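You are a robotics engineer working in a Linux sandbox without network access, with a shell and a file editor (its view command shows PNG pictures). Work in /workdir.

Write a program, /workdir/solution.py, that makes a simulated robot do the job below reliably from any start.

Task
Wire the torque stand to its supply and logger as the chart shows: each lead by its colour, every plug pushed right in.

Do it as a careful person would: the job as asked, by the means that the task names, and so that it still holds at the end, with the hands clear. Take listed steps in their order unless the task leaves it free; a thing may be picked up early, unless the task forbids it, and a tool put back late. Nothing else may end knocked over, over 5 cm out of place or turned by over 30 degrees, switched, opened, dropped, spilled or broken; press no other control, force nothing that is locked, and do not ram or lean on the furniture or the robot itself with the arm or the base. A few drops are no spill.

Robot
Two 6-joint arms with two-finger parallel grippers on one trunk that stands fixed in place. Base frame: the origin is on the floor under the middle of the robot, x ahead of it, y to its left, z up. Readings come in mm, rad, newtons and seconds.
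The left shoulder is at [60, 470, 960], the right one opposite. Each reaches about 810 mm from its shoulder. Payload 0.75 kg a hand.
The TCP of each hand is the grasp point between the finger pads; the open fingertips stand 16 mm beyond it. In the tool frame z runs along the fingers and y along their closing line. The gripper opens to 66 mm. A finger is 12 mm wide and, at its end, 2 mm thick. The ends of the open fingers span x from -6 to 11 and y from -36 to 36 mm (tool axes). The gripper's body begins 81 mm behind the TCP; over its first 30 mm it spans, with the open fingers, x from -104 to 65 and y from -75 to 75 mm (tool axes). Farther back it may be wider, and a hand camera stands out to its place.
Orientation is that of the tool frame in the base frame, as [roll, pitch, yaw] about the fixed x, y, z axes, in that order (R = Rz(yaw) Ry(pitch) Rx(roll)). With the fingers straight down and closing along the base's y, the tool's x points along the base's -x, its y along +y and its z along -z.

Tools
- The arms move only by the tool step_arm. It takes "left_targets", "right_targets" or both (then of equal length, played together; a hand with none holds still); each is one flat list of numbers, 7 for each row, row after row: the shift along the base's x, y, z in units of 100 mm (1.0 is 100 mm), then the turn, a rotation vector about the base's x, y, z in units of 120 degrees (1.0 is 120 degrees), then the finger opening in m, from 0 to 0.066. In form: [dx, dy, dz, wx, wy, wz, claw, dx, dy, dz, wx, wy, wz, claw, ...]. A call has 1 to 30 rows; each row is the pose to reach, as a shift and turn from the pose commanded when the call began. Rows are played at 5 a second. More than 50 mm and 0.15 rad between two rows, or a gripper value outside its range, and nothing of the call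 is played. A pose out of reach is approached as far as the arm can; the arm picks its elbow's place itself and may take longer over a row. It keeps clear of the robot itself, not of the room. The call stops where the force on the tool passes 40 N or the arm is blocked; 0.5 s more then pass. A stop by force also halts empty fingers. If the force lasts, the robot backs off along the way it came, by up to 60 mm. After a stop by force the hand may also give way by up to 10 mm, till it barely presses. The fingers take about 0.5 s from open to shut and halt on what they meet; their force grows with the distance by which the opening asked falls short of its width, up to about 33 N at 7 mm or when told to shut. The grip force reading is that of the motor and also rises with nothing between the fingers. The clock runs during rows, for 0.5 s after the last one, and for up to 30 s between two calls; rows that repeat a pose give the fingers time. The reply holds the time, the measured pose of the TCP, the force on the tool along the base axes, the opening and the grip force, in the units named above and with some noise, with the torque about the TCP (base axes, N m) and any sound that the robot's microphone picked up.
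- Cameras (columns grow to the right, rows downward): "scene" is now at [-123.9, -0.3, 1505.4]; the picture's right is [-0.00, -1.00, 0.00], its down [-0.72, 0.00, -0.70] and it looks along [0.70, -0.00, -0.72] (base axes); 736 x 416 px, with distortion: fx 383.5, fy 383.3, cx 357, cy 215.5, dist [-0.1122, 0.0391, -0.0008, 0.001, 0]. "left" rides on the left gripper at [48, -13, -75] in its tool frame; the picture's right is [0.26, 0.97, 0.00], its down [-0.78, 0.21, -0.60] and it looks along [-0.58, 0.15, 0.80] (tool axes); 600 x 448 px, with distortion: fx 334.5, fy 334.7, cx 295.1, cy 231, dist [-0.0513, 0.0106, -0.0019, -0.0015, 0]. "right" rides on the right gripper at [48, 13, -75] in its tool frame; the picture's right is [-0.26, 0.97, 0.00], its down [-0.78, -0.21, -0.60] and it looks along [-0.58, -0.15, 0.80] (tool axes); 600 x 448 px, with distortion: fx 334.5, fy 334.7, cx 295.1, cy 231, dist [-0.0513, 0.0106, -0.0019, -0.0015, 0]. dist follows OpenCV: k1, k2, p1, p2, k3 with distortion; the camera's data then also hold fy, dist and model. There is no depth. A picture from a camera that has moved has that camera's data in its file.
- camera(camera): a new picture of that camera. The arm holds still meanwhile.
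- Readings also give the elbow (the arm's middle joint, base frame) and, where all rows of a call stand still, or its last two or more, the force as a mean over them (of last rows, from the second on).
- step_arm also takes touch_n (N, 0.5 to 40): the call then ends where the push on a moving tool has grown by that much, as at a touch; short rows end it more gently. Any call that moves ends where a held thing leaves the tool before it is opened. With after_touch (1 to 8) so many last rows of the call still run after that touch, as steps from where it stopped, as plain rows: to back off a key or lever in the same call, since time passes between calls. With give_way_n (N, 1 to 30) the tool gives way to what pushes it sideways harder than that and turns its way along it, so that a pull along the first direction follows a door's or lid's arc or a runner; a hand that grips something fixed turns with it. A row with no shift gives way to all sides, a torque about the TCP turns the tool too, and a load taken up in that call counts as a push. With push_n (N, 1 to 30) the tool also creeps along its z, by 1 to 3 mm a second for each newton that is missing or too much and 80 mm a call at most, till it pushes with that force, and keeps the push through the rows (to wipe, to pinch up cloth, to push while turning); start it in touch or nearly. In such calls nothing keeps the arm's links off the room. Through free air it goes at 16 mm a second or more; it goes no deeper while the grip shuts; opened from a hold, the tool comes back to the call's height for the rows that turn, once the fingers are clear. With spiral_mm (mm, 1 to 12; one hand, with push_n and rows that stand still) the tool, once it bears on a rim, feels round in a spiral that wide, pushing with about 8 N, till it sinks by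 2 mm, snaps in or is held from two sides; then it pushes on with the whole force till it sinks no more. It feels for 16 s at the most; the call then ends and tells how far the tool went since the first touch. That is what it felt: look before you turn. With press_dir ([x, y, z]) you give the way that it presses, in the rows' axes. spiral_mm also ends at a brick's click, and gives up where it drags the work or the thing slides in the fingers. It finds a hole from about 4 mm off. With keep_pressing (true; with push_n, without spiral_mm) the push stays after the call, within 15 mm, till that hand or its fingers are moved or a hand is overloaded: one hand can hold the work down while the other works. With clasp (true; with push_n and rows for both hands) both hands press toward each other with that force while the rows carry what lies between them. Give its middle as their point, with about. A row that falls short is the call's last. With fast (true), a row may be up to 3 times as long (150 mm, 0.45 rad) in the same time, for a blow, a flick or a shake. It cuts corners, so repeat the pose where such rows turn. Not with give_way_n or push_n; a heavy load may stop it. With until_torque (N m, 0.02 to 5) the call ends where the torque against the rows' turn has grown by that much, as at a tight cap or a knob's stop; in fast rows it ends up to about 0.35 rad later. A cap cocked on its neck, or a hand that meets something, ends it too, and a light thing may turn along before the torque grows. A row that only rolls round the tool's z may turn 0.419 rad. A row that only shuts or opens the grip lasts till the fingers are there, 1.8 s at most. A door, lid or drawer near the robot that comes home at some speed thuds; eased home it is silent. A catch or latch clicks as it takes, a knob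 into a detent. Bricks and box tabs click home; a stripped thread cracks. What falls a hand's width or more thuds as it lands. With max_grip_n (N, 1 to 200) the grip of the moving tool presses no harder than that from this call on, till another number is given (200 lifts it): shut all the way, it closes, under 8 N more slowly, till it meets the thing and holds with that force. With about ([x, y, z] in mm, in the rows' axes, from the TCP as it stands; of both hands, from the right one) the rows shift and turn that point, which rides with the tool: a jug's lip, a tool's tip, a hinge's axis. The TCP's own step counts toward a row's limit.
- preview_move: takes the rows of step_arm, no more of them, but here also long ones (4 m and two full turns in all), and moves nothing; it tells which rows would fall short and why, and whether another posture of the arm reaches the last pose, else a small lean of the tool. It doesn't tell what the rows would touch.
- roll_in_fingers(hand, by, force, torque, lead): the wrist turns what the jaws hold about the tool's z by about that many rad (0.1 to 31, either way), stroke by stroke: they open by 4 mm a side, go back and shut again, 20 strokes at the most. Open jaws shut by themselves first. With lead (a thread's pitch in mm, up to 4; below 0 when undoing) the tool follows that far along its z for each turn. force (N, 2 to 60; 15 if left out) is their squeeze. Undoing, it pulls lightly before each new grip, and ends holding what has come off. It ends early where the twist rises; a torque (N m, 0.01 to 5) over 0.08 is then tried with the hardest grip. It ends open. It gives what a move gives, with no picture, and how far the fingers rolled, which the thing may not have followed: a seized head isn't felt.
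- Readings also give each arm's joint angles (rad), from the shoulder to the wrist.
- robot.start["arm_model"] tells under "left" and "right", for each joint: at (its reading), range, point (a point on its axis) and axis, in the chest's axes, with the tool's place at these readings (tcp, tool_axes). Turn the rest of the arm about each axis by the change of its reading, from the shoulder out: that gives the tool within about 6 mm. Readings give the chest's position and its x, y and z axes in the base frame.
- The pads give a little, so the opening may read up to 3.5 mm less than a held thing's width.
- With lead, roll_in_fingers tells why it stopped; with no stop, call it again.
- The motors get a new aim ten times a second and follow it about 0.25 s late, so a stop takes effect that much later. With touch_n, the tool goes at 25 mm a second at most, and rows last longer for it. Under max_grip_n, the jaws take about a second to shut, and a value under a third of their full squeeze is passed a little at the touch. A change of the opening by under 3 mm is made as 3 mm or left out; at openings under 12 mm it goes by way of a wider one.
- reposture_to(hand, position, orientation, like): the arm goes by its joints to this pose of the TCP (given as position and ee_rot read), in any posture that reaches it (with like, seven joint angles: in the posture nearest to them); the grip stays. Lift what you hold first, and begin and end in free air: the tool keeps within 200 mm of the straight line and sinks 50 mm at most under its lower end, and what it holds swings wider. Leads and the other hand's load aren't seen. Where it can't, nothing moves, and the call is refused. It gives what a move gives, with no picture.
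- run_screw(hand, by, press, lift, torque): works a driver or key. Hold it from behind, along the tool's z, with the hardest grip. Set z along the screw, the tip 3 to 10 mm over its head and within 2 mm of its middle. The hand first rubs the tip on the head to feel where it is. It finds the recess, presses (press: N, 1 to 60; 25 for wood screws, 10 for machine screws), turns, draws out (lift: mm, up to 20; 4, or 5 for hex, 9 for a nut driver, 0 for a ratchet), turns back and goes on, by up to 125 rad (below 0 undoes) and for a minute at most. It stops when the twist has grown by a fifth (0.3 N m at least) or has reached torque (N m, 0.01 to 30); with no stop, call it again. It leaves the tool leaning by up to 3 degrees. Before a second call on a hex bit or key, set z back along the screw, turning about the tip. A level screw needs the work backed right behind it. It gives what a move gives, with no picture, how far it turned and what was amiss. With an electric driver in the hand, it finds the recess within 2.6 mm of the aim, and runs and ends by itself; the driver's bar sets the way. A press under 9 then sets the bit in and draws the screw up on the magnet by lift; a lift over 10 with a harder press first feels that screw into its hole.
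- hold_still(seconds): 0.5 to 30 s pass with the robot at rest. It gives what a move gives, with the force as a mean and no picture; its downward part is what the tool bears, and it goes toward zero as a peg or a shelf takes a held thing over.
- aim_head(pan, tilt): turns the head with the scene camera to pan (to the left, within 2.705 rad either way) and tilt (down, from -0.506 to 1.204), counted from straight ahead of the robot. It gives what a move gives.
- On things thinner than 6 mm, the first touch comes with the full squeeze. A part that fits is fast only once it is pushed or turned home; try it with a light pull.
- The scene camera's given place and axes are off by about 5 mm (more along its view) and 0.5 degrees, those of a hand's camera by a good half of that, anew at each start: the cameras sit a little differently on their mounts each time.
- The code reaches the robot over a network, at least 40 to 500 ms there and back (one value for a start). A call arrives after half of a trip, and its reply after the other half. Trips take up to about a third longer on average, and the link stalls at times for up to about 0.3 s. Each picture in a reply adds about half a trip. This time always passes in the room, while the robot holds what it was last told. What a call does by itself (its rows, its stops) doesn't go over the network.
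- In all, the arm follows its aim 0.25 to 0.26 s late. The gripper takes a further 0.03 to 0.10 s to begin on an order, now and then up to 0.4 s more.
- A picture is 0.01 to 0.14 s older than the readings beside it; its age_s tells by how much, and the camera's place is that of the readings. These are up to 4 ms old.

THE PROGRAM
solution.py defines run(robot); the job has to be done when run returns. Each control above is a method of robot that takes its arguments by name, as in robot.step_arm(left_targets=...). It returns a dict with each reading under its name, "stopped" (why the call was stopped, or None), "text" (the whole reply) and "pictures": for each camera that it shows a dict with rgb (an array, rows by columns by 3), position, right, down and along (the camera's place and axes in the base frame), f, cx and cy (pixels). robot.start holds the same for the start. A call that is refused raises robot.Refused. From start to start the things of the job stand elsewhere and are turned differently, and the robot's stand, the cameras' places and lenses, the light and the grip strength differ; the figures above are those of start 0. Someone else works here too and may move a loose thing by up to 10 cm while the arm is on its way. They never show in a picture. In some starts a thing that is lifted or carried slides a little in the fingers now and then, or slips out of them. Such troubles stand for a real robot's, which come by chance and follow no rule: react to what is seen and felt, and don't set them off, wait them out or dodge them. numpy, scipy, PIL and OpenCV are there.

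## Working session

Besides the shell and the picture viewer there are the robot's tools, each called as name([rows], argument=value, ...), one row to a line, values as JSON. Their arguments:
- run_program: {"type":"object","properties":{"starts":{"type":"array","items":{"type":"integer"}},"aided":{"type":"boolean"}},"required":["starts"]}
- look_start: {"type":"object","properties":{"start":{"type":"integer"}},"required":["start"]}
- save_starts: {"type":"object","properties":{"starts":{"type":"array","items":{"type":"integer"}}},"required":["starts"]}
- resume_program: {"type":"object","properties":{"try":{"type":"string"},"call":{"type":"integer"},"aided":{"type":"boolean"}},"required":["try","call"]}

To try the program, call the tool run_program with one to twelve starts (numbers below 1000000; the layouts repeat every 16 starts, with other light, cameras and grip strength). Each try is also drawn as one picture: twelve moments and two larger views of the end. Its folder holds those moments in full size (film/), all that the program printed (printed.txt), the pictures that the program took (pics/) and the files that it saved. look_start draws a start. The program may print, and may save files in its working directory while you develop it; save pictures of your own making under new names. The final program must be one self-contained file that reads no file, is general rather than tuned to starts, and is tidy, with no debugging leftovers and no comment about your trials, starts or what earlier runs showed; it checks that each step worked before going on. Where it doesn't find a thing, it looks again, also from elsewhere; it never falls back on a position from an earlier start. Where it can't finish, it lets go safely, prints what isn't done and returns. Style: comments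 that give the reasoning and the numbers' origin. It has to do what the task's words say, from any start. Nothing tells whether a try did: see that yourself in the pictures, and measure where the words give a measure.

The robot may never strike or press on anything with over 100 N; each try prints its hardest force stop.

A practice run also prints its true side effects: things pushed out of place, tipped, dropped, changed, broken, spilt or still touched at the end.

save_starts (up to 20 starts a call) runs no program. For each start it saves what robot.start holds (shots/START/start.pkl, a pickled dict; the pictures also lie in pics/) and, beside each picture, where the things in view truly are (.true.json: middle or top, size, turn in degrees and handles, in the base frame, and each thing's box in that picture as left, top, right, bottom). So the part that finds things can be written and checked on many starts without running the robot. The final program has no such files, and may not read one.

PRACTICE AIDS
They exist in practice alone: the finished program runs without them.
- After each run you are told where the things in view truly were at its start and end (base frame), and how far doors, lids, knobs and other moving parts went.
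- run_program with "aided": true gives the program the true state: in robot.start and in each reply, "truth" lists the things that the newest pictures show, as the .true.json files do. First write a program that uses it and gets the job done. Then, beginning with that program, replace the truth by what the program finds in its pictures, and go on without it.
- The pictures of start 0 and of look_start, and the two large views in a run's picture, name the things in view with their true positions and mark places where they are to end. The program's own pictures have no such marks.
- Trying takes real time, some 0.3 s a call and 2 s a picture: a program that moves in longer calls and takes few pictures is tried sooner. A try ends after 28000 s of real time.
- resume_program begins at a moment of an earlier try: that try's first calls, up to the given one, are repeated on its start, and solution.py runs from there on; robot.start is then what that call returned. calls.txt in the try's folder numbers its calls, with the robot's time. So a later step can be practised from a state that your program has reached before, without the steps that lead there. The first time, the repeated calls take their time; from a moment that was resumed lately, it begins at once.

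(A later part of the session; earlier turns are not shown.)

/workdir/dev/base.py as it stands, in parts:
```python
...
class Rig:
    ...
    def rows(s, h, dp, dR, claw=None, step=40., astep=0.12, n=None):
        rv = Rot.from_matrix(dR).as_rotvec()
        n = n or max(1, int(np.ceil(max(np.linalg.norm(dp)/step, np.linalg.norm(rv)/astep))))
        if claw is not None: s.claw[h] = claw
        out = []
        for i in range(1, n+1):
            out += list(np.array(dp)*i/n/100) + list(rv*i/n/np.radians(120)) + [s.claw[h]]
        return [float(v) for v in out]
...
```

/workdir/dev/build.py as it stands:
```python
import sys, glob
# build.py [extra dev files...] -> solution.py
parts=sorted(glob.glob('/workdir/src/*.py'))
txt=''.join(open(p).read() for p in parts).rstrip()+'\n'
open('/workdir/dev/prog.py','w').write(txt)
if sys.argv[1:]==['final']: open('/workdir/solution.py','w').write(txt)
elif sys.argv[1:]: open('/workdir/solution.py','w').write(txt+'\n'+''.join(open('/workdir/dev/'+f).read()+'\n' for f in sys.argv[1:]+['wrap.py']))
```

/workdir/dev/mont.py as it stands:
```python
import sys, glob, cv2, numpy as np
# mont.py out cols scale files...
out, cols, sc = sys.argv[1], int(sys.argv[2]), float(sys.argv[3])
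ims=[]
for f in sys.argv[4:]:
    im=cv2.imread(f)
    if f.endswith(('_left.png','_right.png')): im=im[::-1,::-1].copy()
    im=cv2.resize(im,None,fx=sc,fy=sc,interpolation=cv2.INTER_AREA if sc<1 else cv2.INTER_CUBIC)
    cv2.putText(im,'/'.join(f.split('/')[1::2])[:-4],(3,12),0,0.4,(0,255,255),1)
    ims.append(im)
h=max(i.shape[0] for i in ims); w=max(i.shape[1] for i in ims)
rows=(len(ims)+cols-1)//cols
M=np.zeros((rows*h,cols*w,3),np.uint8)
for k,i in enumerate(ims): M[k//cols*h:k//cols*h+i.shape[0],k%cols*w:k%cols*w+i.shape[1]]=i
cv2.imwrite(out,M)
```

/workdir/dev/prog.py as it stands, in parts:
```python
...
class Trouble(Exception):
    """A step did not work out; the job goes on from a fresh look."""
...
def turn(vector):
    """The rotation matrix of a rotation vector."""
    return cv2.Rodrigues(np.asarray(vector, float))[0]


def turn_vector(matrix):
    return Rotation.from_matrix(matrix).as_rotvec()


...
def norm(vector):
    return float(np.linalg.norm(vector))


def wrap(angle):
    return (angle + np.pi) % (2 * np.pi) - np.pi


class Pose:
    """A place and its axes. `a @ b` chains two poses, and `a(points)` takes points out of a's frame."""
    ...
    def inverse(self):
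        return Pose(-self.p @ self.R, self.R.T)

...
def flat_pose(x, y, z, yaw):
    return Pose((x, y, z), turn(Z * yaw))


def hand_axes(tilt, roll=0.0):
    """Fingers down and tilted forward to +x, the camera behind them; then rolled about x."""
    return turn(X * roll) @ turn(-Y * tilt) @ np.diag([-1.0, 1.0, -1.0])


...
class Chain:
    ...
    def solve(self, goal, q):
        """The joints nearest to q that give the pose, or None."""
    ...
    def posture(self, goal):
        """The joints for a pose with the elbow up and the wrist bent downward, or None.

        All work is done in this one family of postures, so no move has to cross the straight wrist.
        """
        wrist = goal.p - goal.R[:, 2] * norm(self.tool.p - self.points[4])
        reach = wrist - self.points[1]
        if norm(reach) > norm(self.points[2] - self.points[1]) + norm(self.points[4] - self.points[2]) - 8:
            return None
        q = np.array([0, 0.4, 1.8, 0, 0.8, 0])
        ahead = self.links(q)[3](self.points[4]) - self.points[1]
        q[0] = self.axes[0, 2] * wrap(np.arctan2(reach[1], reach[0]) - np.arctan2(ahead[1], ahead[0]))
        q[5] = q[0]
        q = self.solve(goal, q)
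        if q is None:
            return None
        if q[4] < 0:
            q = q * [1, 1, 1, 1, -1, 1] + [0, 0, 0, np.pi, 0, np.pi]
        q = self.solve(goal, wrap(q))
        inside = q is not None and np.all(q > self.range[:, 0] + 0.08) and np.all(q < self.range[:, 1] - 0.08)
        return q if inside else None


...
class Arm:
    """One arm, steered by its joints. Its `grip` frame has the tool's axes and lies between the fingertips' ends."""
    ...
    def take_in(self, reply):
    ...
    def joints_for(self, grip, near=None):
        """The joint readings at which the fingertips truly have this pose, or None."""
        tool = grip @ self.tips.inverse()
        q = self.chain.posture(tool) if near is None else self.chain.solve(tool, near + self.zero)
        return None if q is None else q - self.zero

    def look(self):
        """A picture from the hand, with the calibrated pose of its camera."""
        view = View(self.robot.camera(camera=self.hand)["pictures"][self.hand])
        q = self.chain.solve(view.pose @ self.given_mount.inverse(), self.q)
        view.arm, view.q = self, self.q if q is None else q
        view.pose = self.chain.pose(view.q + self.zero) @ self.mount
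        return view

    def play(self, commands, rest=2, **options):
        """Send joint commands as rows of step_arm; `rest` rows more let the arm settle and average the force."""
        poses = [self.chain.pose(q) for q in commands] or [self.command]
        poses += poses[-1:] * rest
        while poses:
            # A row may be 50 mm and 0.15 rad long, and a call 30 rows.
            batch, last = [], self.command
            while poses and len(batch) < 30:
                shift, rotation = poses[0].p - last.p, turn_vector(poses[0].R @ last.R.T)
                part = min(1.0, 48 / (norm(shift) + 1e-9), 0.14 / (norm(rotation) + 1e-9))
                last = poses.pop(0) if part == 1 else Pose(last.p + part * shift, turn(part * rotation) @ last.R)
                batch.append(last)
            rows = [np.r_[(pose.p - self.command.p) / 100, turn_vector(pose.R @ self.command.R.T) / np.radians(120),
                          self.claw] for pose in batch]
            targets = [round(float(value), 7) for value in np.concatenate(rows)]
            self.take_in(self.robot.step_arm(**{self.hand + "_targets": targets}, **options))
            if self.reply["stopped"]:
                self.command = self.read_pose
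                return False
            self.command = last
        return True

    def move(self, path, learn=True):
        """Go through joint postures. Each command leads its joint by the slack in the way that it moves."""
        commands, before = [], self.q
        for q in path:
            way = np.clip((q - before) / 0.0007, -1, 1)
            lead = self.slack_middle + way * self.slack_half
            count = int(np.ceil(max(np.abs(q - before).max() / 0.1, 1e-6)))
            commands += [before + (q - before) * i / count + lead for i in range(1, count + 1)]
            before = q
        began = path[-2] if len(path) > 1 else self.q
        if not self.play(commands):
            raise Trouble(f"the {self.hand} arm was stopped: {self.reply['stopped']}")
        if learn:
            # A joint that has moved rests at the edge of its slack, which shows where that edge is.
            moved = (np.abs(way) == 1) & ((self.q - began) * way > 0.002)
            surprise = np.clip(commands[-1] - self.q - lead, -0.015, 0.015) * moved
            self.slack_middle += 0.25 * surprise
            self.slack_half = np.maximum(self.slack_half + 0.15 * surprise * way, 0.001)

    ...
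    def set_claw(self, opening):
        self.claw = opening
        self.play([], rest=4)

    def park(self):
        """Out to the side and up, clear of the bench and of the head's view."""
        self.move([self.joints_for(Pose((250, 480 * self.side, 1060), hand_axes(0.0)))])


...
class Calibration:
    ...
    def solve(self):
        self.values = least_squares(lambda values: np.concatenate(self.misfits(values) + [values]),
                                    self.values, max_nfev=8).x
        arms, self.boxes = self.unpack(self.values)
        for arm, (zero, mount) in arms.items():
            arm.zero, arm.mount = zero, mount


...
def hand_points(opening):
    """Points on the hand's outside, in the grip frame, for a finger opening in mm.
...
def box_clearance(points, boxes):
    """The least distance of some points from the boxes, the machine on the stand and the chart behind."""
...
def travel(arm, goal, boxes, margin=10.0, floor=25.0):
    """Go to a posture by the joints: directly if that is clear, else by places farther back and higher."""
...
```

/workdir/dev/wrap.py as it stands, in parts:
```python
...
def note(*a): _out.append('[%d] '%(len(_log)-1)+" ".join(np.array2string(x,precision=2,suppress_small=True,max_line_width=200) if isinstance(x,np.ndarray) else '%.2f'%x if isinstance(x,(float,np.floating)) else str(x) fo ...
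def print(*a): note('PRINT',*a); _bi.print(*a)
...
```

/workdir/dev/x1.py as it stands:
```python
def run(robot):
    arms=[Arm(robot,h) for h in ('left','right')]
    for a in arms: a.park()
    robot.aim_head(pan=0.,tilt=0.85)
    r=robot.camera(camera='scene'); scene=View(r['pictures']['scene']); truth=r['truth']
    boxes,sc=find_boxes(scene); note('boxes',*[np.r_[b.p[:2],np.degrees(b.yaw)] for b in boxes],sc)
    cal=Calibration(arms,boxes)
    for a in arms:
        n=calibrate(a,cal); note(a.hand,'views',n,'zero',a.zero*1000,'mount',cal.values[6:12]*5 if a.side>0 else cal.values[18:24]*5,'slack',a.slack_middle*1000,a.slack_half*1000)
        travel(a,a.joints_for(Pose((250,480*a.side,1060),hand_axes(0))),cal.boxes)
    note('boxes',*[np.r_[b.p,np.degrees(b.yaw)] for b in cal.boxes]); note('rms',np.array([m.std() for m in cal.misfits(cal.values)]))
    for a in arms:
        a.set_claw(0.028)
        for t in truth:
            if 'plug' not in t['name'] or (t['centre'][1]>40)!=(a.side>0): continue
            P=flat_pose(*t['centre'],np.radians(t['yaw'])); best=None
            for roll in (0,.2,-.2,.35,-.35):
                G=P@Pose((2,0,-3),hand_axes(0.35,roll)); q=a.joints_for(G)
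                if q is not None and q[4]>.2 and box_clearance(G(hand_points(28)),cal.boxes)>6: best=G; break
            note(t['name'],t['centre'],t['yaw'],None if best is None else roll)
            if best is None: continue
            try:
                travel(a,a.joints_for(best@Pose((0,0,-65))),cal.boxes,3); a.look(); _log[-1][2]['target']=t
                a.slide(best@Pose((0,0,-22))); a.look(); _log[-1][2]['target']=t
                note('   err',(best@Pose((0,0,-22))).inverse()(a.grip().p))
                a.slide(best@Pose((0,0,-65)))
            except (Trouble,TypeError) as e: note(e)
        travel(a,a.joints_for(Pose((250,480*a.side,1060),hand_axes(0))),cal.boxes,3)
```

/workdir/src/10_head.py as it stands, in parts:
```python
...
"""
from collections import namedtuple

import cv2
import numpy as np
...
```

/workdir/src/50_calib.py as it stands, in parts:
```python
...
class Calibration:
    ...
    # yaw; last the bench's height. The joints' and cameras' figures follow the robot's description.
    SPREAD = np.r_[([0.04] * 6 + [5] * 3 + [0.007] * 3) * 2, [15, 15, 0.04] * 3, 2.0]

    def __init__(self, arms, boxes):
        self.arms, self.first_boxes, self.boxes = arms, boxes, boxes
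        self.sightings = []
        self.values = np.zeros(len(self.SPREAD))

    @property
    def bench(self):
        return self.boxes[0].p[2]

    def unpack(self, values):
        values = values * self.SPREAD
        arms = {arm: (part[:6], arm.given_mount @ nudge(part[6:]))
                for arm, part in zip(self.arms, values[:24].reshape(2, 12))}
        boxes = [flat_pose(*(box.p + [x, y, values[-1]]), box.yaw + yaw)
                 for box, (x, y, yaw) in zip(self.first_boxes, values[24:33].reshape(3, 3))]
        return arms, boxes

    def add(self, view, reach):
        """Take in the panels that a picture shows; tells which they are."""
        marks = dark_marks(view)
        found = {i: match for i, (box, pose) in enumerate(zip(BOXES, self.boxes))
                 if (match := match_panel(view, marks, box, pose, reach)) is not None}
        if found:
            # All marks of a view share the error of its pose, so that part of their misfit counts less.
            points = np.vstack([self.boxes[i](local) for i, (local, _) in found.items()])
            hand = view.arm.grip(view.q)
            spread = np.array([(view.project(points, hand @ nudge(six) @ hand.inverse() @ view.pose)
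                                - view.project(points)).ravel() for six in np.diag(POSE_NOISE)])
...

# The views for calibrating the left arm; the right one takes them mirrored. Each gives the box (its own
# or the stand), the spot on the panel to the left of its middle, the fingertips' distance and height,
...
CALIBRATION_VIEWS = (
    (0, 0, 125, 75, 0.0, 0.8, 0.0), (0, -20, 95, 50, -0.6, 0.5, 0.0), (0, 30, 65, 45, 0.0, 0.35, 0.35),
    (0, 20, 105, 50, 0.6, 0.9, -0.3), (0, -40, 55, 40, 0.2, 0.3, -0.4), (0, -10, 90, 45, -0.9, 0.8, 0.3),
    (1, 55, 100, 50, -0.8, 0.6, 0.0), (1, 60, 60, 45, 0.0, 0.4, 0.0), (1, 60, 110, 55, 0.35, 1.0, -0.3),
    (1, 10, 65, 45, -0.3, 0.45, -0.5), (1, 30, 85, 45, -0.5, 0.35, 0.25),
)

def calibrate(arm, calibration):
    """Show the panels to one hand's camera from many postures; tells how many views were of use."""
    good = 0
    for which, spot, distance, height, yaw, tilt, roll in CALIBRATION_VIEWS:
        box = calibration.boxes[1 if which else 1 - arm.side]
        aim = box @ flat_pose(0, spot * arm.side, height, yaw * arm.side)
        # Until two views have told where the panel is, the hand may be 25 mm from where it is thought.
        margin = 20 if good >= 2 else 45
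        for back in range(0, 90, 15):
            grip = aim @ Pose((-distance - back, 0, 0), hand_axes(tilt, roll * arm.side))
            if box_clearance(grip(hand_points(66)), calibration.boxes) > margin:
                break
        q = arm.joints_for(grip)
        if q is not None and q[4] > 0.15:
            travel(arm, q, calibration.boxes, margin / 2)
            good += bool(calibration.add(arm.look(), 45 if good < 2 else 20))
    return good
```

```bash
cd /workdir && cat runs/011_start0/out.txt | cut -c1-330 | head -12; cat runs/011_start7/out.txt | head -4 | cut -c1-300; cat > dev/lg.py <<'E'
import sys,pickle,numpy as np
np.set_printoptions(precision=2,suppress=True,linewidth=200)
L=pickle.load(open(sys.argv[1]+'/log.pkl','rb')); a,b=int(sys.argv[2]),int(sys.argv[3])
for i in range(a,min(b+1,len(L))):
    n,kw,r=L[i]
    if n=='step_arm':
        h='left' if 'left_targets' in kw else 'right'
        print(i,h[0],len(kw[h+'_targets'])//7,'t',r['time'],r[h+'_position'],np.array(r[h+'_joint angles'])[[0,1,3,4,5,6]],'F',r.get(h+'_mean force',r[h+'_ft_force']),'w',r[h+'_width'],(r['stopped'] or '')[:60])
    else: print(i,n,kw if n!='camera' else kw['camera'])
E
python3 dev/lg.py runs/011_start0 48 60; python3 dev/lg.py runs/011_start7 4 15; ls runs/011_start0/film runs/011_start7/film; python3 dev/mont.py tmp/a.png 2 0.9 $(ls runs/011_start0/film/* | tail -2) $(ls runs/011_start7/film/* | tail -2)
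```

```text
[4] boxes [530.5 312.    1.5] [530.5  52.   -1.5] [ 536.5 -216.    -1.5] 0.88
[27] left views 10 zero [-18.08 -12.02   7.49  40.25   8.32  25.84] mount [-1.19  4.21 -4.71  1.81  0.45 -0.26] slack [  3.58  -2.88 -25.66  -4.31   4.3    7.18] [ 1.   22.17  5.27  2.73  7.12  1.65]
[58] right views 8 zero [-11.28 -10.38  16.66   9.23 -16.04 -18.58] mount [ 3.08 -3.2   3.43 -3.09  2.    0.71] slack [ 16.18   5.78 -13.78  -0.11  15.58   5.07] [ 3.25 27.37  3.25  1.    9.85  5.5 ]
[59] STOPPED stopped in row 7 (right hand): the arm was blocked (hand on something outside); the commanded pose is now the measured one
[59] Traceback (most recent call last):
  File "solution.py", line 685, in run
    try: _run(_Proxy(robot))
         ~~~~^^^^^^^^^^^^^^^
  File "solution.py", line 645, in run
    travel(a,a.joints_for(Pose((250,480*a.side,1060),hand_axes(0))),cal.boxes)
    ~~~~~~^^^^^^^^^^^^^^^^^^^^^^^^^^^^^^^^^^^^^^^^^^^^^^^^^^^^^^^^^^^^^^^^^^^^
  File "solution.py", line 633, in travel
[4] boxes [418.5 310.    1.5] [424.5  50.    0. ] [ 433.5 -220.     1.5] 0.87
[14] STOPPED stopped in row 18 (left hand): the force on the tool passed its limit at 62 N (the readings are from after the stop); the commanded pose is now the me
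[14] Traceback (most recent call last):
  File "solution.py", line 685, in run
48 camera right
49 r 30 t 141.2 [494.8, -365.3, 925.4] [ 0.36  0.15  1.94 -0.46  0.68  0.07] F [5.2, 0.7, -1.3] w 66.0 
50 r 30 t 147.8 [435.3, -159.6, 896.7] [ 0.75  0.28  2.26 -2.86  0.52  0.57] F [0.3, 0.2, 1.8] w 66.0 
51 r 2 t 148.8 [435.2, -159.6, 896.1] [ 0.74  0.28  2.26 -2.87  0.52  0.58] F [0.76, 1.09, 2.24] w 66.0 
52 camera right
53 r 30 t 152.5 [444.2, -242.8, 933.3] [ 0.6   0.04  2.15 -0.6   0.28 -3.08] F [2.0, 0.7, -3.6] w 66.0 
54 r 29 t 158.9 [441.1, -62.9, 824.5] [ 0.68  0.6   1.78  1.54  0.4  -2.78] F [-3.11, -2.56, 2.33] w 66.0 
55 camera right
56 r 30 t 160.9 [439.2, -74.0, 823.8] [ 0.64  0.6   1.79  1.51  0.49 -3.06] F [2.4, 2.1, -1.1] w 66.0 
57 r 20 t 165.6 [502.7, -86.4, 836.5] [ 0.95  0.76  1.42 -1.13  0.84  0.21] F [-2.73, -4.68, 1.88] w 66.0 
58 camera right
59 r 26 t 168.4 [514.2, -120.3, 836.9] [ 0.86  0.66  1.72 -1.71  0.62  0.02] F [-2.3, -3.5, 2.2] w 66.0 stopped in row 7 (right hand): the arm was blocked (hand on 
4 camera scene
5 l 30 t 15.7 [284.6, 309.3, 836.9] [ 1.11  0.06  2.74 -1.68  0.71  2.68] F [0.47, -0.77, 2.44] w 65.9 
6 camera left
7 l 16 t 20.0 [360.7, 333.8, 805.8] [ 0.7   0.27  2.29 -0.81  0.67  1.35] F [-3.45, 2.16, 2.21] w 65.9 
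8 camera left
9 l 30 t 26.9 [246.9, 302.8, 809.0] [0.43 0.13 2.46 0.59 0.72 2.09] F [4.3, -2.0, -3.0] w 65.9 
10 l 30 t 33.5 [348.1, 330.3, 839.2] [0.11 0.1  2.67 1.98 0.63 2.98] F [3.6, -0.1, -3.5] w 65.9 
11 l 10 t 35.0 [361.1, 363.1, 838.5] [0.05 0.1  2.72 2.25 0.63 3.07] F [3.9, 0.4, -3.9] w 65.9 
12 camera left
13 l 30 t 36.2 [360.1, 360.1, 840.3] [0.06 0.09 2.72 2.24 0.63 3.06] F [3.1, 0.2, -5.4] w 65.9 
14 l 29 t 40.2 [377.8, 331.6, 828.2] [-0.04  0.4   2.19  1.07  1.04  2.83] F [-2.7, 0.9, 0.2] w 65.9 stopped in row 18 (left hand): the force on the tool passed 
runs/011_start0/film:
00_0s.png
01_8s.png
02_23s.png
03_37s.png
04_55s.png
05_73s.png
06_92s.png
07_108s.png
08_121s.png
09_134s.png
10_159s.png
11_168s.png

runs/011_start7/film:
00_0s.png
01_7s.png
02_7s.png
03_8s.png
04_16s.png
05_16s.png
06_27s.png
07_27s.png
08_34s.png
09_40s.png
10_40s.png
11_40s.png
```

View /workdir/tmp/a.png

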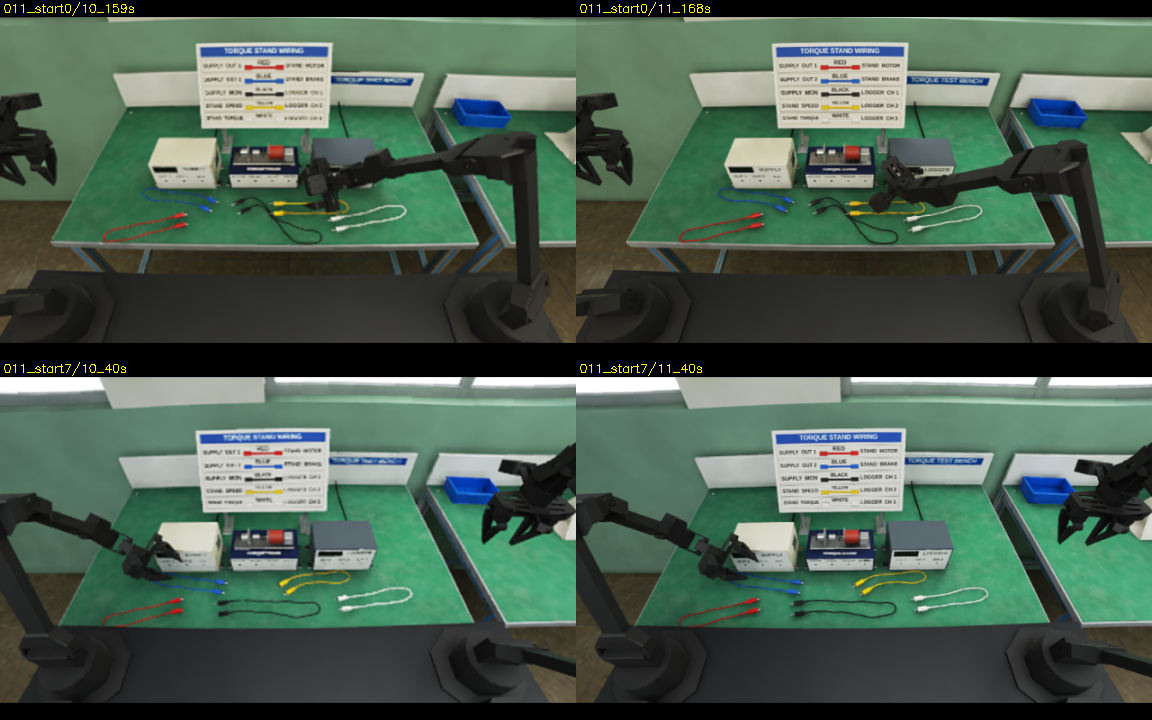

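```bash
cd /workdir && cat > dev/replay.py <<'E'
import sys,pickle,glob,numpy as np,cv2; sys.path.insert(0,'/workdir/dev')
class End(BaseException): pass
def load(run):
    L=pickle.load(open(run+'/log.pkl','rb'))
    files=[f for f in sorted(glob.glob(run+'/pics/*.png'),key=lambda f:int(f.split('/')[-1].split('_')[0])) if not f.split('/')[-1].startswith('000_')]
    cams=[e for e in L[1:] if e[2].get('pictures')]
    assert len(cams)==len(files),(len(cams),len(files))
    for e,f in zip(cams,files): e[2]['file']=f
    return L
def pic(e):
    (c,p),=e[2]['pictures'].items(); return {**p,'rgb':cv2.imread(e[2]['file'])[...,::-1].copy()}
class Replay:
    class Refused(Exception): pass
    def __init__(s,run,upto=10**9): s.L=load(run); s.start=s.L[0][2]; s.i=0; s.upto=min(upto,len(s.L)-1)
    def __getattr__(s,name):
        def f(**kw):
            if s.i>=s.upto: raise End()
            s.i+=1; n,k,r=s.L[s.i]
            if n!=name or set(k)!=set(kw): print('DIVERGED at',s.i,n,name); raise End()
            if r.get('pictures'): r={**r,'pictures':{list(r['pictures'])[0]:pic(s.L[s.i])}}
            return r
        return f
E
cat > dev/t6.py <<'E'
import sys; sys.path.insert(0,'dev')
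from replay import *
from prog import *
np.set_printoptions(precision=2,suppress=True,linewidth=200)
for run in ('runs/011_start0','runs/011_start7'):
  L=load(run); st=L[0][2]; rob=Replay(run); A={h:Arm(rob,h) for h in ('left','right')}
  for i,(n,kw,r) in enumerate(L):
    if n!='step_arm': continue
    h='left' if 'left_targets' in kw else 'right'; a=A[h]; rows=np.array(kw[h+'_targets']).reshape(-1,7); q=a.q; Q=[]
    for row in rows:
        c=Pose(a.command.p+row[:3]*100,turn(row[3:6]*np.radians(120))@a.command.R); q2=a.chain.solve(c,q); q=q if q2 is None else q2; Q.append(q)
    a.command=c; t0=a.reply['time']; a.take_in(r); Q=np.array(Q)
    extra=[l for l in r['text'].split('\n') if not l.startswith(('left_','right_','time','chest','head pan')) and 'joints allow' not in l]
    if i<15 or i>26: print(i,h[0],len(rows),'plan',q,'dq',a.q-q,'dp',a.read_pose.p-c.p,'minq5 %.2f'%np.abs(Q[:,4]).min(),'rot %.2f'%(norm(rows[-1,3:6])*2.09),[e[:170] for e in extra])
E
python3 dev/t6.py
```

```text
1 l 12 plan [-0.05 -0.58  2.02 -0.01  1.66 -0.06] dq [-0.03  0.   -0.02  0.02  0.02 -0.03] dp [-2.13  1.72  4.54] minq5 1.66 rot 0.05 []
2 r 15 plan [-0.05 -0.58  2.02  0.    1.66 -0.06] dq [-0.03  0.01 -0.02  0.02  0.02 -0.03] dp [-0.32 -2.48  4.65] minq5 1.66 rot 0.04 []
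5 l 29 plan [ 0.71  0.23  2.48 -1.94  0.53  2.56] dq [-0.01 -0.02  0.01 -0.04 -0.    0.02] dp [2.67 1.98 5.82] minq5 0.53 rot 0.75 []
7 l 30 plan [ 0.36  0.3   2.28  0.25  0.28 -0.38] dq [-0.01 -0.02  0.02  0.06  0.02 -0.06] dp [-5.59  2.87  4.82] minq5 0.28 rot 0.73 []
8 l 11 plan [ 0.26  0.33  2.22  0.91  0.21 -1.27] dq [-0.01 -0.02  0.02  0.02  0.03 -0.02] dp [-6.94  1.2   2.88] minq5 0.21 rot 0.25 []
10 l 26 plan [ 0.57  0.48  1.96 -0.79  0.71  1.04] dq [-0.01 -0.03  0.02  0.   -0.01 -0.01] dp [-0.9   2.59  6.87] minq5 0.27 rot 0.71 []
12 l 21 plan [ 0.9   0.56  2.13 -1.56  0.87  2.9 ] dq [ 0.   -0.02  0.02 -0.01  0.    0.01] dp [-1.72  2.2   5.88] minq5 0.72 rot 1.01 []
14 l 30 plan [0.43 0.46 2.03 0.62 0.21 0.04] dq [-0.   -0.02  0.02  0.05 -0.   -0.06] dp [-2.11  0.16  6.52] minq5 0.21 rot 0.81 []
28 l 20 plan [-0.03 -0.56  1.99 -0.04  1.67 -0.07] dq [-0.02 -0.01 -0.    0.01  0.01 -0.02] dp [-2.49  1.63  2.28] minq5 0.80 rot 0.70 []
29 r 26 plan [ 0.92  0.37  2.2  -1.52  0.61  2.27] dq [-0.01 -0.04  0.03 -0.02 -0.01  0.01] dp [-0.87 -6.19  7.46] minq5 0.61 rot 0.75 []
31 r 29 plan [ 0.51  0.36  2.1   0.27  0.16 -0.35] dq [-0.01 -0.02  0.02  0.09  0.02 -0.1 ] dp [-5.78 -2.25  4.85] minq5 0.16 rot 0.67 []
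33 r 18 plan [ 0.75  0.62  1.67 -0.65  0.93  1.1 ] dq [-0.01 -0.03  0.04  0.   -0.02 -0.01] dp [-3.57 -4.72  4.46] minq5 0.24 rot 0.73 []
35 r 19 plan [ 1.04  0.7   1.79 -1.28  1.    2.72] dq [-0.   -0.02  0.02 -0.01 -0.    0.01] dp [-0.12 -2.38  5.44] minq5 0.92 rot 1.02 []
37 r 25 plan [0.64 0.57 1.8  0.14 0.29 0.76] dq [-0.   -0.03  0.03  0.03 -0.02 -0.03] dp [-3.65 -2.21  5.85] minq5 0.29 rot 0.85 []
39 r 30 plan [0.49 0.38 2.07 1.49 0.38 2.09] dq [ 0.01  0.01 -0.01 -0.17 -0.01  0.17] dp [-5.34 -2.18 -9.74] minq5 0.34 rot 2.76 []
40 r 26 plan [0.38 0.47 2.26 2.68 0.48 2.99] dq [ 0.   -0.13 -0.01 -0.31 -0.09  0.06] dp [-6.05 12.61 39.76] minq5 0.38 rot 2.17 ['right hand out of reach, approached as far as the arm can: row 20 (row 20: joint 6 at its end (1 is at the shoulder); short by 4.0 mm and 0.052 rad)']
42 r 30 plan [0.57 0.48 1.99 1.36 0.32 1.68] dq [-0.17 -0.18  0.25  0.8   0.04  1.38] dp [ 20.57 -83.82  43.29] minq5 0.32 rot 2.77 ['right hand out of reach, approached as far as the arm can: row 2 (row 2: joint 6 at its end (1 is at the shoulder); short by 6.0 mm and 0.052 rad)']
43 r 30 plan [0.76 0.61 1.73 0.29 0.26 0.21] dq [-0.3  -0.09 -0.1   0.33  0.57  1.77] dp [ 26.23 -84.55  58.22] minq5 0.26 rot 2.69 []
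44 r 8 plan [ 0.8   0.64  1.68  0.07  0.24 -0.09] dq [-0.23 -0.09 -0.15  0.25  0.6   1.87] dp [ 25.01 -83.87  56.47] minq5 0.24 rot 0.54 []
46 r 30 plan [ 0.99  1.    0.91 -0.39  1.06  1.12] dq [-0.6  -0.5   0.71  1.02 -0.17  1.94] dp [  35.49 -198.57   79.61] minq5 0.28 rot 0.83 ['right hand out of reach, approached as far as the arm can: row 13 (row 13: joint 6 at its end (1 is at the shoulder); short by 5.0 mm and 0.14 rad)']
47 r 1 plan [ 0.99  1.    0.91 -0.39  1.06  7.4 ] dq [-0.6  -0.5   0.71  1.02 -0.17 -4.35] dp [  35.59 -198.47   80.11] minq5 1.06 rot 0.00 []
49 r 30 plan [0.58 0.6  1.45 0.21 1.03 2.93] dq [-0.22 -0.45  0.48 -0.67 -0.34 -2.85] dp [  38.5  -200.43   85.7 ] minq5 0.23 rot 2.53 []
50 r 30 plan [ 1.27  1.11  0.97 -1.16  1.2   2.31] dq [-0.52 -0.83  1.29 -1.7  -0.67 -1.73] dp [  38.31 -197.05  102.79] minq5 1.03 rot 2.24 []
51 r 2 plan [ 1.27  1.11  0.97 -1.16  1.2   2.31] dq [-0.52 -0.83  1.29 -1.71 -0.67 -1.73] dp [  38.21 -197.05  102.19] minq5 1.20 rot 0.00 []
53 r 30 plan [ 0.83  0.28  2.13 -2.11  0.45  0.42] dq [-0.23 -0.24  0.02  1.52 -0.18 -3.5 ] dp [ -3.85 -86.64  30.6 ] minq5 0.45 rot 2.61 ['right hand out of reach, approached as far as the arm can: row 10 (row 10: joint 6 at its end (1 is at the shoulder); short by 5.0 mm and 0.052 rad)']
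54 r 29 plan [0.85 0.86 1.31 0.44 0.42 0.28] dq [-0.17 -0.26  0.47  1.11 -0.02 -3.06] dp [ -3.92 -85.39  44.92] minq5 0.40 rot 2.40 []
56 r 30 plan [ 0.84  0.79  1.39  0.57  0.73 -1.11] dq [-0.21 -0.19  0.4   0.94 -0.24 -1.95] dp [ 62.44 -68.96  44.22] minq5 0.27 rot 1.30 ['right hand out of reach, approached as far as the arm can: row 3 (row 3: joint 6 at its end (1 is at the shoulder); short by 7.0 mm and 0.122 rad)']
57 r 20 plan [ 1.01  0.96  1.   -0.45  1.06  0.65] dq [-0.06 -0.2   0.42 -0.68 -0.22 -0.44] dp [ 63.38 -73.29  50.21] minq5 0.75 rot 1.15 []
59 r 26 plan [-0.03 -0.56  1.99 -0.01  1.71 -0.03] dq [ 0.89  1.22 -0.27 -1.7  -1.08  0.06] dp [ 265.19  356.51 -249.36] minq5 0.93 rot 0.69 ['stops so far: 1', 'stopped in row 7 (right hand): the arm was blocked (hand on something outside); the commanded pose is now the measured one']
1 l 13 plan [-0.05 -0.58  2.02 -0.01  1.67 -0.06] dq [-0.01  0.02 -0.03  0.01  0.01 -0.01] dp [ 5.16 -1.06  3.91] minq5 1.58 rot 0.04 []
2 r 15 plan [-0.05 -0.58  2.02 -0.    1.66 -0.06] dq [-0.02  0.02 -0.03  0.02  0.02 -0.02] dp [ 3.32 -0.52  5.65] minq5 1.66 rot 0.05 []
5 l 30 plan [ 1.12  0.1   2.72 -1.67  0.71  2.69] dq [-0.01 -0.05  0.02 -0.01  0.   -0.02] dp [2.03 2.49 9.33] minq5 0.71 rot 0.76 []
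7 l 16 plan [ 0.7   0.3   2.27 -0.81  0.68  1.36] dq [-0.   -0.03  0.02  0.01 -0.01 -0.01] dp [-3.29  1.9   6.09] minq5 0.68 rot 0.54 []
9 l 30 plan [0.42 0.13 2.47 0.64 0.7  2.03] dq [ 0.02 -0.   -0.01 -0.06  0.02  0.06] dp [-3.52  1.57  1.22] minq5 0.70 rot 2.28 []
10 l 30 plan [0.11 0.11 2.68 2.1  0.64 2.87] dq [-0.01 -0.01 -0.02 -0.11 -0.01  0.1 ] dp [-2.54 -1.85  0.39] minq5 0.64 rot 2.49 []
11 l 10 plan [0.06 0.32 2.7  2.51 0.76 2.87] dq [-0.01 -0.21  0.01 -0.26 -0.13  0.2 ] dp [-7.79 -8.74 40.14] minq5 0.63 rot 0.49 ['left hand out of reach, approached as far as the arm can: row 5 (row 5: joint 6 at its end (1 is at the shoulder); short by 7.0 mm and 0.07 rad)']
13 l 30 plan [0.57 0.34 2.21 0.77 0.66 2.22] dq [-0.51 -0.25  0.51  1.47 -0.04  0.84] dp [ 61.49 143.6   46.16] minq5 0.63 rot 2.83 ['left hand out of reach, approached as far as the arm can: row 1 (row 1: joint 6 at its end (1 is at the shoulder); short by 18.0 mm and 0.105 rad)']
14 l 29 plan [ 1.02  0.54  1.77 -0.55  0.69  1.46] dq [-1.07 -0.14  0.42  1.62  0.35  1.37] dp [ 18.21 225.96  28.63] minq5 0.66 rot 2.40 ['stops so far: 1, the hardest at 62 N', 'stopped in row 18 (left hand): the force on the tool passed its limit at 62 N (the readings are from after the stop); the commanded pose is now the measured one']
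```

```bash
cd /workdir && python3 - <<'E'
import re
def sub(f,a,b):
    s=open(f).read(); assert a in s,(f,a); open(f,'w').write(s.replace(a,b))
sub('src/20_geom.py','''        q = self.solve(goal, wrap(q))
        inside = q is not None and np.all(q > self.range[:, 0] + 0.08) and np.all(q < self.range[:, 1] - 0.08)
        return q if inside else None
''','''        return self.solve(goal, wrap(q))

    def room(self, q):
        """How far a posture is inside the joints' ranges and from a straight wrist or elbow."""
        return float(np.min(np.r_[q - self.range[:, 0] - 0.1, self.range[:, 1] - q - 0.1,
                                  q[2] - 0.45, 2.5 - abs(q[3]), q[4] - 0.12]))
''')
sub('src/30_arm.py','''        """The joint readings at which the fingertips truly have this pose, or None."""
        tool = grip @ self.tips.inverse()
        q = self.chain.posture(tool) if near is None else self.chain.solve(tool, near + self.zero)
        return None if q is None else q - self.zero
''','''        """The joint readings at which the fingertips truly have this pose, or None."""
        tool = grip @ self.tips.inverse()
        q = self.chain.posture(tool) if near is None else self.chain.solve(tool, near + self.zero)
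        return None if q is None or self.chain.room(q - self.zero) < 0 else q - self.zero
''')
sub('src/30_arm.py','''            if self.reply["stopped"]:
                self.command = self.read_pose
                return False
''','''            if self.reply["stopped"] or "out of reach" in self.reply["text"]:
                # The robot has then put its command where the hand is.
                self.command = self.read_pose
                return False
''')
sub('src/30_arm.py','''raise Trouble(f"the {self.hand} arm was stopped: {self.reply['stopped']}")''','''raise Trouble(f"the {self.hand} arm was stopped: {self.reply['stopped'] or 'out of reach'}")''')
s=open('src/30_arm.py').read(); i=s.index('    def park(self)')
open('src/30_arm.py','w').write(s[:i]+'''    @property
    def parking(self):
        """A posture out to the side and up, clear of the bench and of the head's view."""
        return self.chain.posture(Pose((250, 480 * self.side, 1080), hand_axes(0.0)))

    def settle_command(self):
        """At the parking place: name a pose outright, so that the robot's command is known exactly."""
        q = self.parking
        pose = self.chain.pose(q)
        self.take_in(self.robot.reposture_to(
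            hand=self.hand, position=pose.p.tolist(), orientation=Rotation.from_matrix(pose.R).as_euler("xyz").tolist(),
            like=np.insert(q, 2, 0).tolist()))
        self.command = pose

''')
sub('src/50_calib.py','if q is not None and q[4] > 0.15:','if q is not None:')
sub('dev/x1.py','for a in arms: a.park()','for a in arms: a.move([a.parking],learn=False); a.settle_command()')
sub('dev/x1.py','a.joints_for(Pose((250,480*a.side,1060),hand_axes(0)))','a.parking')
sub('dev/x1.py',"np.radians(t['yaw'])","np.radians(t['yaw']+(-90 if t['name'][:3] in ('red','blu') else 90))")
sub('dev/wrap.py',"'snap'","'snap','out of reach'")
E
python3 dev/build.py x1.py; cat > dev/t7.py <<'E'
import sys; sys.path.insert(0,'dev')
from replay import *
from prog import *
np.set_printoptions(precision=2,suppress=True,linewidth=200)
rob=Replay('runs/011_start0'); a=Arm(rob,'left')
for x,y in ((420,310),(420,200),(525,360),(525,200)):
    print(x,y)
    for which, spot, distance, height, yaw, tilt, roll in CALIBRATION_VIEWS:
        g=flat_pose(x,y-262*which+spot,740+height,yaw)@Pose((-distance,0,0),hand_axes(tilt,roll)); q=a.chain.posture(g@a.tips.inverse())
        print('  ',None if q is None else (q[[3,4,5]].round(1).tolist() if a.chain.room(q)>0 else 'X'),end='')
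    print()
E
python3 dev/t7.py; python3 -c "
import pickle;L=pickle.load(open('runs/011_start0/log.pkl','rb'));print(L[4][2]['truth'][1])"
```

```text
420 310
   [-1.7, 0.7, 2.7]   [2.0, 0.1, -2.2]   [-0.8, 0.7, 1.3]   X   X   X   X   [-0.6, 0.7, 1.4]   [-1.2, 1.1, 2.7]   [1.7, 0.1, -1.0]   [-0.6, 0.7, 1.0]
420 200
   [-1.4, 0.8, 2.4]   X   [-0.6, 0.9, 1.3]   [-1.1, 1.1, 2.8]   [-0.4, 0.1, 1.5]   X   [-0.8, 0.2, 1.0]   [-0.4, 1.0, 1.4]   [-1.1, 1.3, 2.4]   [0.2, 0.2, 0.6]   [-0.5, 1.0, 0.9]
525 360
   [-2.3, 0.5, 2.7]   [1.1, 0.3, -1.5]   [-0.8, 0.6, 1.0]   X   [0.9, 0.3, -0.3]   X   [1.3, 0.2, -1.5]   [-0.5, 0.6, 1.1]   [-1.4, 1.0, 2.7]   [1.2, 0.3, -0.7]   [-0.6, 0.6, 0.7]
525 200
   [-1.5, 0.6, 2.3]   [0.2, 0.2, -0.2]   [-0.6, 0.9, 1.1]   [-1.2, 1.0, 2.7]   [0.1, 0.3, 0.8]   X   [0.0, 0.2, -0.0]   [-0.4, 1.1, 1.1]   [-1.1, 1.2, 2.2]   [0.4, 0.4, 0.3]   [-0.4, 1.1, 0.6]
{'name': 'red plug', 'centre': [374.0, 298.0, 746.0], 'size': [13.0, 13.0, 50.0], 'yaw': 16.0, 'tilt': 90, 'foot_top_z': [740.0, 753.0]}
```

```bash
cd /workdir && python3 - <<'E'
s=open('src/50_calib.py').read(); i=s.index('# The views for calibrating')
open('src/50_calib.py','w').write(s[:i]+'''
def calibrate(arm, calibration):
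    """Show the stand and the arm's own box to its camera from postures that differ as much as possible."""
    # Where to aim: a box and a spot left of its middle (mirrored for the right arm), yaw, tilt and roll.
    aims = list(product(((1 - arm.side, 25), (1 - arm.side, -25), (1, 55), (1, 15)),
                        (0.0, -0.45, -0.9, 0.45), (0.8, 0.55, 0.3), (0.0, -0.4, 0.4)))

    def postures(distance, margin):
        for (box, spot), yaw, tilt, roll in aims:
            aim = calibration.boxes[box] @ flat_pose(0, spot * arm.side, 40 + margin / 2, yaw * arm.side)
            grip = aim @ Pose((-distance, 0, 0), hand_axes(tilt, roll * arm.side))
            if box_clearance(grip(hand_points(66)), calibration.boxes) > margin:
                q = arm.joints_for(grip)
                if q is not None and arm.chain.room(q) > 0.1:
                    yield q

    tried, good = [], 0
    while good < 11 and len(tried) < 20:
        # Until two views have told where the panel is, the hand may be 25 mm from where it is thought.
        rough = good < 2
        choice = list(postures(125, 50) if rough else postures((60, 95)[good % 2], 20))
        if not choice:
            break
        # The three big joints turn through smaller angles than the wrist, so they count more.
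        q = max(choice, key=lambda q: min((norm((q - old) * [4, 4, 4, 1, 2, 1]) for old in tried), default=0))
        tried.append(q)
        travel(arm, q, calibration.boxes, 30 if rough else 10)
        good += bool(calibration.add(arm.look(), 45 if rough else 20))
    return good

''')
s=open('src/10_head.py').read().replace("from collections import namedtuple\n","from collections import namedtuple\nfrom itertools import product\n"); open('src/10_head.py','w').write(s)
E
python3 dev/build.py x1.py
```

```text
(no output)
```

run_program(starts=[0,7], aided=true)

```text
start 0: the program ran to its end; ended at 248 s after 100 calls; force stops 0; side effects: none; picture: runs/012_start0/film.png
truly, at the start (base frame, mm): red lead middle [357.0, 430.0, 743.0]; red plug middle [374.0, 298.0, 746.0], turned 16.0 degrees; red plug middle [411.0, 309.0, 746.0], turned 16.0 degrees; blue lead middle [491.0, 354.0, 743.0]; blue plug middle [439.0, 232.0, 746.0], turned -26.0 degrees; blue plug middle [473.0, 216.0, 746.0], turned -26.0 degrees; black lead middle [395.0, -9.0, 742.0]; black plug middle [432.0, 109.0, 746.0], turned 32.0 degrees; black plug middle [465.0, 128.0, 746.0], turned 32.0 degrees; yellow lead middle [447.0, -124.0, 743.0]; yellow plug middle [421.0, 3.0, 746.0], turned 3.0 degrees; yellow plug middle [459.0, 5.0, 746.0], turned 3.0 degrees; white lead middle [416.0, -304.0, 743.0]; white plug middle [365.0, -180.0, 746.0], turned 14.0 degrees; white plug middle [402.0, -171.0, 746.0], turned 14.0 degrees
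truly, at the end (base frame, mm): red lead middle [357.0, 430.0, 743.0]; red plug middle [374.0, 298.0, 746.0], turned 16.0 degrees; red plug middle [411.0, 309.0, 746.0], turned 16.0 degrees; blue lead middle [491.0, 354.0, 743.0]; blue plug middle [439.0, 232.0, 746.0], turned -26.0 degrees; blue plug middle [473.0, 216.0, 746.0], turned -26.0 degrees; black lead middle [395.0, -9.0, 742.0]; black plug middle [432.0, 109.0, 746.0], turned 32.0 degrees; black plug middle [465.0, 128.0, 746.0], turned 32.0 degrees; yellow lead middle [447.0, -124.0, 743.0]; yellow plug middle [422.0, 3.0, 746.0], turned 3.0 degrees; yellow plug middle [459.0, 5.0, 746.0], turned 3.0 degrees; white lead middle [416.0, -304.0, 743.0]; white plug middle [365.0, -180.0, 746.0], turned 14.0 degrees; white plug middle [402.0, -171.0, 746.0], turned 14.0 degrees

start 7: the program ran to its end; ended at 22 s after 9 calls; force stops 0; side effects: none; picture: runs/012_start7/film.png
truly, at the start (base frame, mm): red lead middle [255.0, 450.0, 743.0]; red plug middle [272.0, 319.0, 746.0], turned 16.0 degrees; red plug middle [309.0, 329.0, 746.0], turned 16.0 degrees; blue lead middle [384.0, 332.0, 743.0]; blue plug middle [342.0, 202.0, 746.0], turned -10.0 degrees; blue plug middle [379.0, 195.0, 746.0], turned -10.0 degrees; black lead middle [286.0, 12.0, 742.0]; black plug middle [264.0, 173.0, 746.0], turned 11.0 degrees; black plug middle [302.0, 181.0, 746.0], turned 11.0 degrees; yellow lead middle [394.0, -141.0, 743.0]; yellow plug middle [342.0, -33.0, 746.0], turned 35.0 degrees; yellow plug middle [373.0, -11.0, 746.0], turned 35.0 degrees; white lead middle [316.0, -330.0, 743.0]; white plug middle [276.0, -202.0, 746.0], turned 9.0 degrees; white plug middle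 [314.0, -196.0, 746.0], turned 9.0 degrees
truly, at the end (base frame, mm): red lead middle [255.0, 450.0, 743.0]; red plug middle [272.0, 319.0, 746.0], turned 16.0 degrees; red plug middle [309.0, 329.0, 746.0], turned 16.0 degrees; blue lead middle [384.0, 332.0, 743.0]; blue plug middle [342.0, 202.0, 746.0], turned -10.0 degrees; blue plug middle [379.0, 195.0, 746.0], turned -10.0 degrees; black lead middle [286.0, 12.0, 742.0]; black plug middle [264.0, 173.0, 746.0], turned 11.0 degrees; black plug middle [302.0, 181.0, 746.0], turned 11.0 degrees; yellow lead middle [394.0, -141.0, 743.0]; yellow plug middle [342.0, -33.0, 746.0], turned 35.0 degrees; yellow plug middle [373.0, -11.0, 746.0], turned 35.0 degrees; white lead middle [316.0, -330.0, 743.0]; white plug middle [276.0, -202.0, 746.0], turned 9.0 degrees; white plug middle [314.0, -196.0, 746.0], turned 9.0 degrees
lse cal.values[18:24]*5,'slack',a.slack_middle*1000,a.slack_half*1000)
  File "solution.py", line 586, in calibrate
    travel(arm, q, calibration.boxes, 30 if rough else 10)
    ~~~~~~^^^^^^^^^^^^^^^^^^^^^^^^^^^^^^^^^^^^^^^^^^^^^^^^
  File "solution.py", line 649, in travel
    return arm.move(between + [goal] if back or up else [goal])
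           ~~~~~~~~^^^^^^^^^^^^^^^^^^^^^^^^^^^^^^^^^^^^^^^^^^^^
  File "solution.py", line 329, in move
    raise Trouble(f"the {self.hand} arm was stopped: {self.reply['stopped'] or 'out of reach'}")
<run_path>.Trouble: the left arm was stopped: out of reach
```

```bash
cd /workdir && for r in runs/012_start*; do cut -c1-260 $r/out.txt; done
```

```text
[6] boxes [530.5 312.    1.5] [530.5  50.   -1.5] [ 533.5 -210.    -3. ] 0.88
[33] left views 11 zero [-16.95 -11.64   8.24  40.88   7.    27.22] mount [-1.61  2.7  -4.01  0.41  0.42 -0.29] slack [ -0.7  -20.58  -4.45  -0.3    0.59  -2.41] [ 2.08 17.56  6.21  4.71  4.85  4.46]
[60] right views 11 zero [ -6.12  -4.55  11.81  11.57 -15.72 -15.02] mount [ 3.85 -4.04  3.37 -4.33  0.86 -0.1 ] slack [  0.22 -24.7   -4.92  -0.95   0.87  -0.69] [ 3.15 18.86  6.77  8.23  5.47  7.65]
[61] boxes [522.21 312.25 737.06   0.34] [527.49  51.32 737.06   0.18] [ 524.22 -210.03  737.06    0.26]
[61] rms [0.31 0.65 0.58 0.55 0.66 0.64 0.73 0.91 0.67 0.53 0.63 0.41 0.62 0.56 0.59 0.39 0.81 0.59 0.65 0.79 0.51 0.56]
[62] red plug [374.0, 298.0, 746.0] 16.00 0
[66]    err [ 0.08 -1.78 -0.27]
[67] red plug [411.0, 309.0, 746.0] 16.00 0
[71]    err [ 1.77 -1.06  0.49]
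[72] blue plug [439.0, 232.0, 746.0] -26.00 0.20
[76]    err [-1.26 -0.79  0.36]
[77] blue plug [473.0, 216.0, 746.0] -26.00 None
[77] black plug [432.0, 109.0, 746.0] 32.00 None
[77] black plug [465.0, 128.0, 746.0] 32.00 None
[79] yellow plug [421.0, 3.0, 746.0] 3.00 0
[83]    err [-1.1  -0.59  0.76]
[84] yellow plug [459.0, 5.0, 746.0] 3.00 0
[88]    err [ 0.84  0.67 -2.3 ]
[89] white plug [365.0, -180.0, 746.0] 14.00 0
[93]    err [-0.71 -1.16 -0.73]
[94] white plug [402.0, -171.0, 746.0] 14.00 0
[98]    err [ 1.35  0.36 -0.05]
[100] real 184.37 cpu 18.63
[6] boxes [419. 310.   0.] [425.  52.   0.] [ 432.5 -214.     0. ] 0.87
[9] TEXT left hand out of reach, approached as far as the arm can: row 17 (row 17: the arm would meet the robot's body; short by 8.0 mm and 0.07 rad)
[9] Traceback (most recent call last):
  File "solution.py", line 701, in run
    try: _run(_Proxy(robot))
         ~~~~^^^^^^^^^^^^^^^
  File "solution.py", line 660, in run
    n=calibrate(a,cal); note(a.hand,'views',n,'zero',a.zero*1000,'mount',cal.values[6:12]*5 if a.side>0 else cal.values[18:24]*5,'slack',a.slack_middle*1000,a.slack_half*1000)
  File "solution.py", line 586, in calibrate
    travel(arm, q, calibration.boxes, 30 if rough else 10)
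    ~~~~~~^^^^^^^^^^^^^^^^^^^^^^^^^^^^^^^^^^^^^^^^^^^^^^^^
  File "solution.py", line 649, in travel
    return arm.move(between + [goal] if back or up else [goal])
           ~~~~~~~~^^^^^^^^^^^^^^^^^^^^^^^^^^^^^^^^^^^^^^^^^^^^
  File "solution.py", line 329, in move
    raise Trouble(f"the {self.hand} arm was stopped: {self.reply['stopped'] or 'out of reach'}")
<run_path>.Trouble: the left arm was stopped: out of reach

[9] real 16.31 cpu 2.81
```

```bash
cd /workdir && python3 dev/lg.py runs/012_start7 7 9; cat > dev/x2.py <<'E'
def run(robot):
    arms=[Arm(robot,h) for h in ('left','right')]
    for a in arms: a.move([a.parking],learn=False); a.settle_command()
    a=arms[0]
    def pv(poses):
        rows=[np.r_[(p.p-a.command.p)/100,turn_vector(p.R@a.command.R.T)/np.radians(120),0.0] for p in poses]
        r=robot.preview_move(left_targets=[float(v) for v in np.concatenate(rows)])
        return r['text']
    R=hand_axes(0)
    a.set_claw(0.)
    for y in (200,):
      for x in (120,170,190,200,210,225,240):
        note('down',x,y,pv([Pose((x,y,1000),R),Pose((x,y,800),R)])[:230])
      R2=turn(Z*np.pi)@hand_axes(0.9)
    for y in (100,300):
      for z in (750,780,810,840):
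        note('back',y,z,pv([Pose((400,y,1000),R),Pose((400,y,z),R),Pose((150,y,z),R)])[:230])
    note(list(_log[-1][2]))
E
python3 dev/build.py x2.py
```

```text
7 l 26 t 16.7 [286.3, 328.2, 819.9] [ 1.17  0.24  2.62 -1.39  0.89  2.26] F [0.47, -0.99, 2.45] w 65.9 
8 camera left
9 l 30 t 21.6 [220.5, 431.5, 811.3] [ 0.68  0.07  2.61 -0.48  0.87  0.73] F [7.5, 0.0, -6.4] w 65.6 
```

run_program(starts=[7])

```text
start 7: the program ran to its end; ended at 11 s after 20 calls; force stops 0; side effects: none; picture: runs/013_start7/film.png
truly, at the start (base frame, mm): red lead middle [255.0, 450.0, 743.0]; red plug middle [272.0, 319.0, 746.0], turned 16.0 degrees; red plug middle [309.0, 329.0, 746.0], turned 16.0 degrees; blue lead middle [384.0, 332.0, 743.0]; blue plug middle [342.0, 202.0, 746.0], turned -10.0 degrees; blue plug middle [379.0, 195.0, 746.0], turned -10.0 degrees; black lead middle [286.0, 12.0, 742.0]; black plug middle [264.0, 173.0, 746.0], turned 11.0 degrees; black plug middle [302.0, 181.0, 746.0], turned 11.0 degrees; yellow lead middle [394.0, -141.0, 743.0]; yellow plug middle [342.0, -33.0, 746.0], turned 35.0 degrees; yellow plug middle [373.0, -11.0, 746.0], turned 35.0 degrees; white lead middle [316.0, -330.0, 743.0]; white plug middle [276.0, -202.0, 746.0], turned 9.0 degrees; white plug middle [314.0, -196.0, 746.0], turned 9.0 degrees
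truly, at the end (base frame, mm): red lead middle [255.0, 450.0, 743.0]; red plug middle [272.0, 319.0, 746.0], turned 16.0 degrees; red plug middle [309.0, 329.0, 746.0], turned 16.0 degrees; blue lead middle [384.0, 332.0, 743.0]; blue plug middle [342.0, 202.0, 746.0], turned -10.0 degrees; blue plug middle [379.0, 195.0, 746.0], turned -10.0 degrees; black lead middle [286.0, 12.0, 742.0]; black plug middle [264.0, 173.0, 746.0], turned 11.0 degrees; black plug middle [302.0, 181.0, 746.0], turned 11.0 degrees; yellow lead middle [394.0, -141.0, 743.0]; yellow plug middle [342.0, -33.0, 746.0], turned 35.0 degrees; yellow plug middle [373.0, -11.0, 746.0], turned 35.0 degrees; white lead middle [316.0, -330.0, 743.0]; white plug middle [276.0, -202.0, 746.0], turned 9.0 degrees; white plug middle [314.0, -196.0, 746.0], turned 9.0 degrees
```

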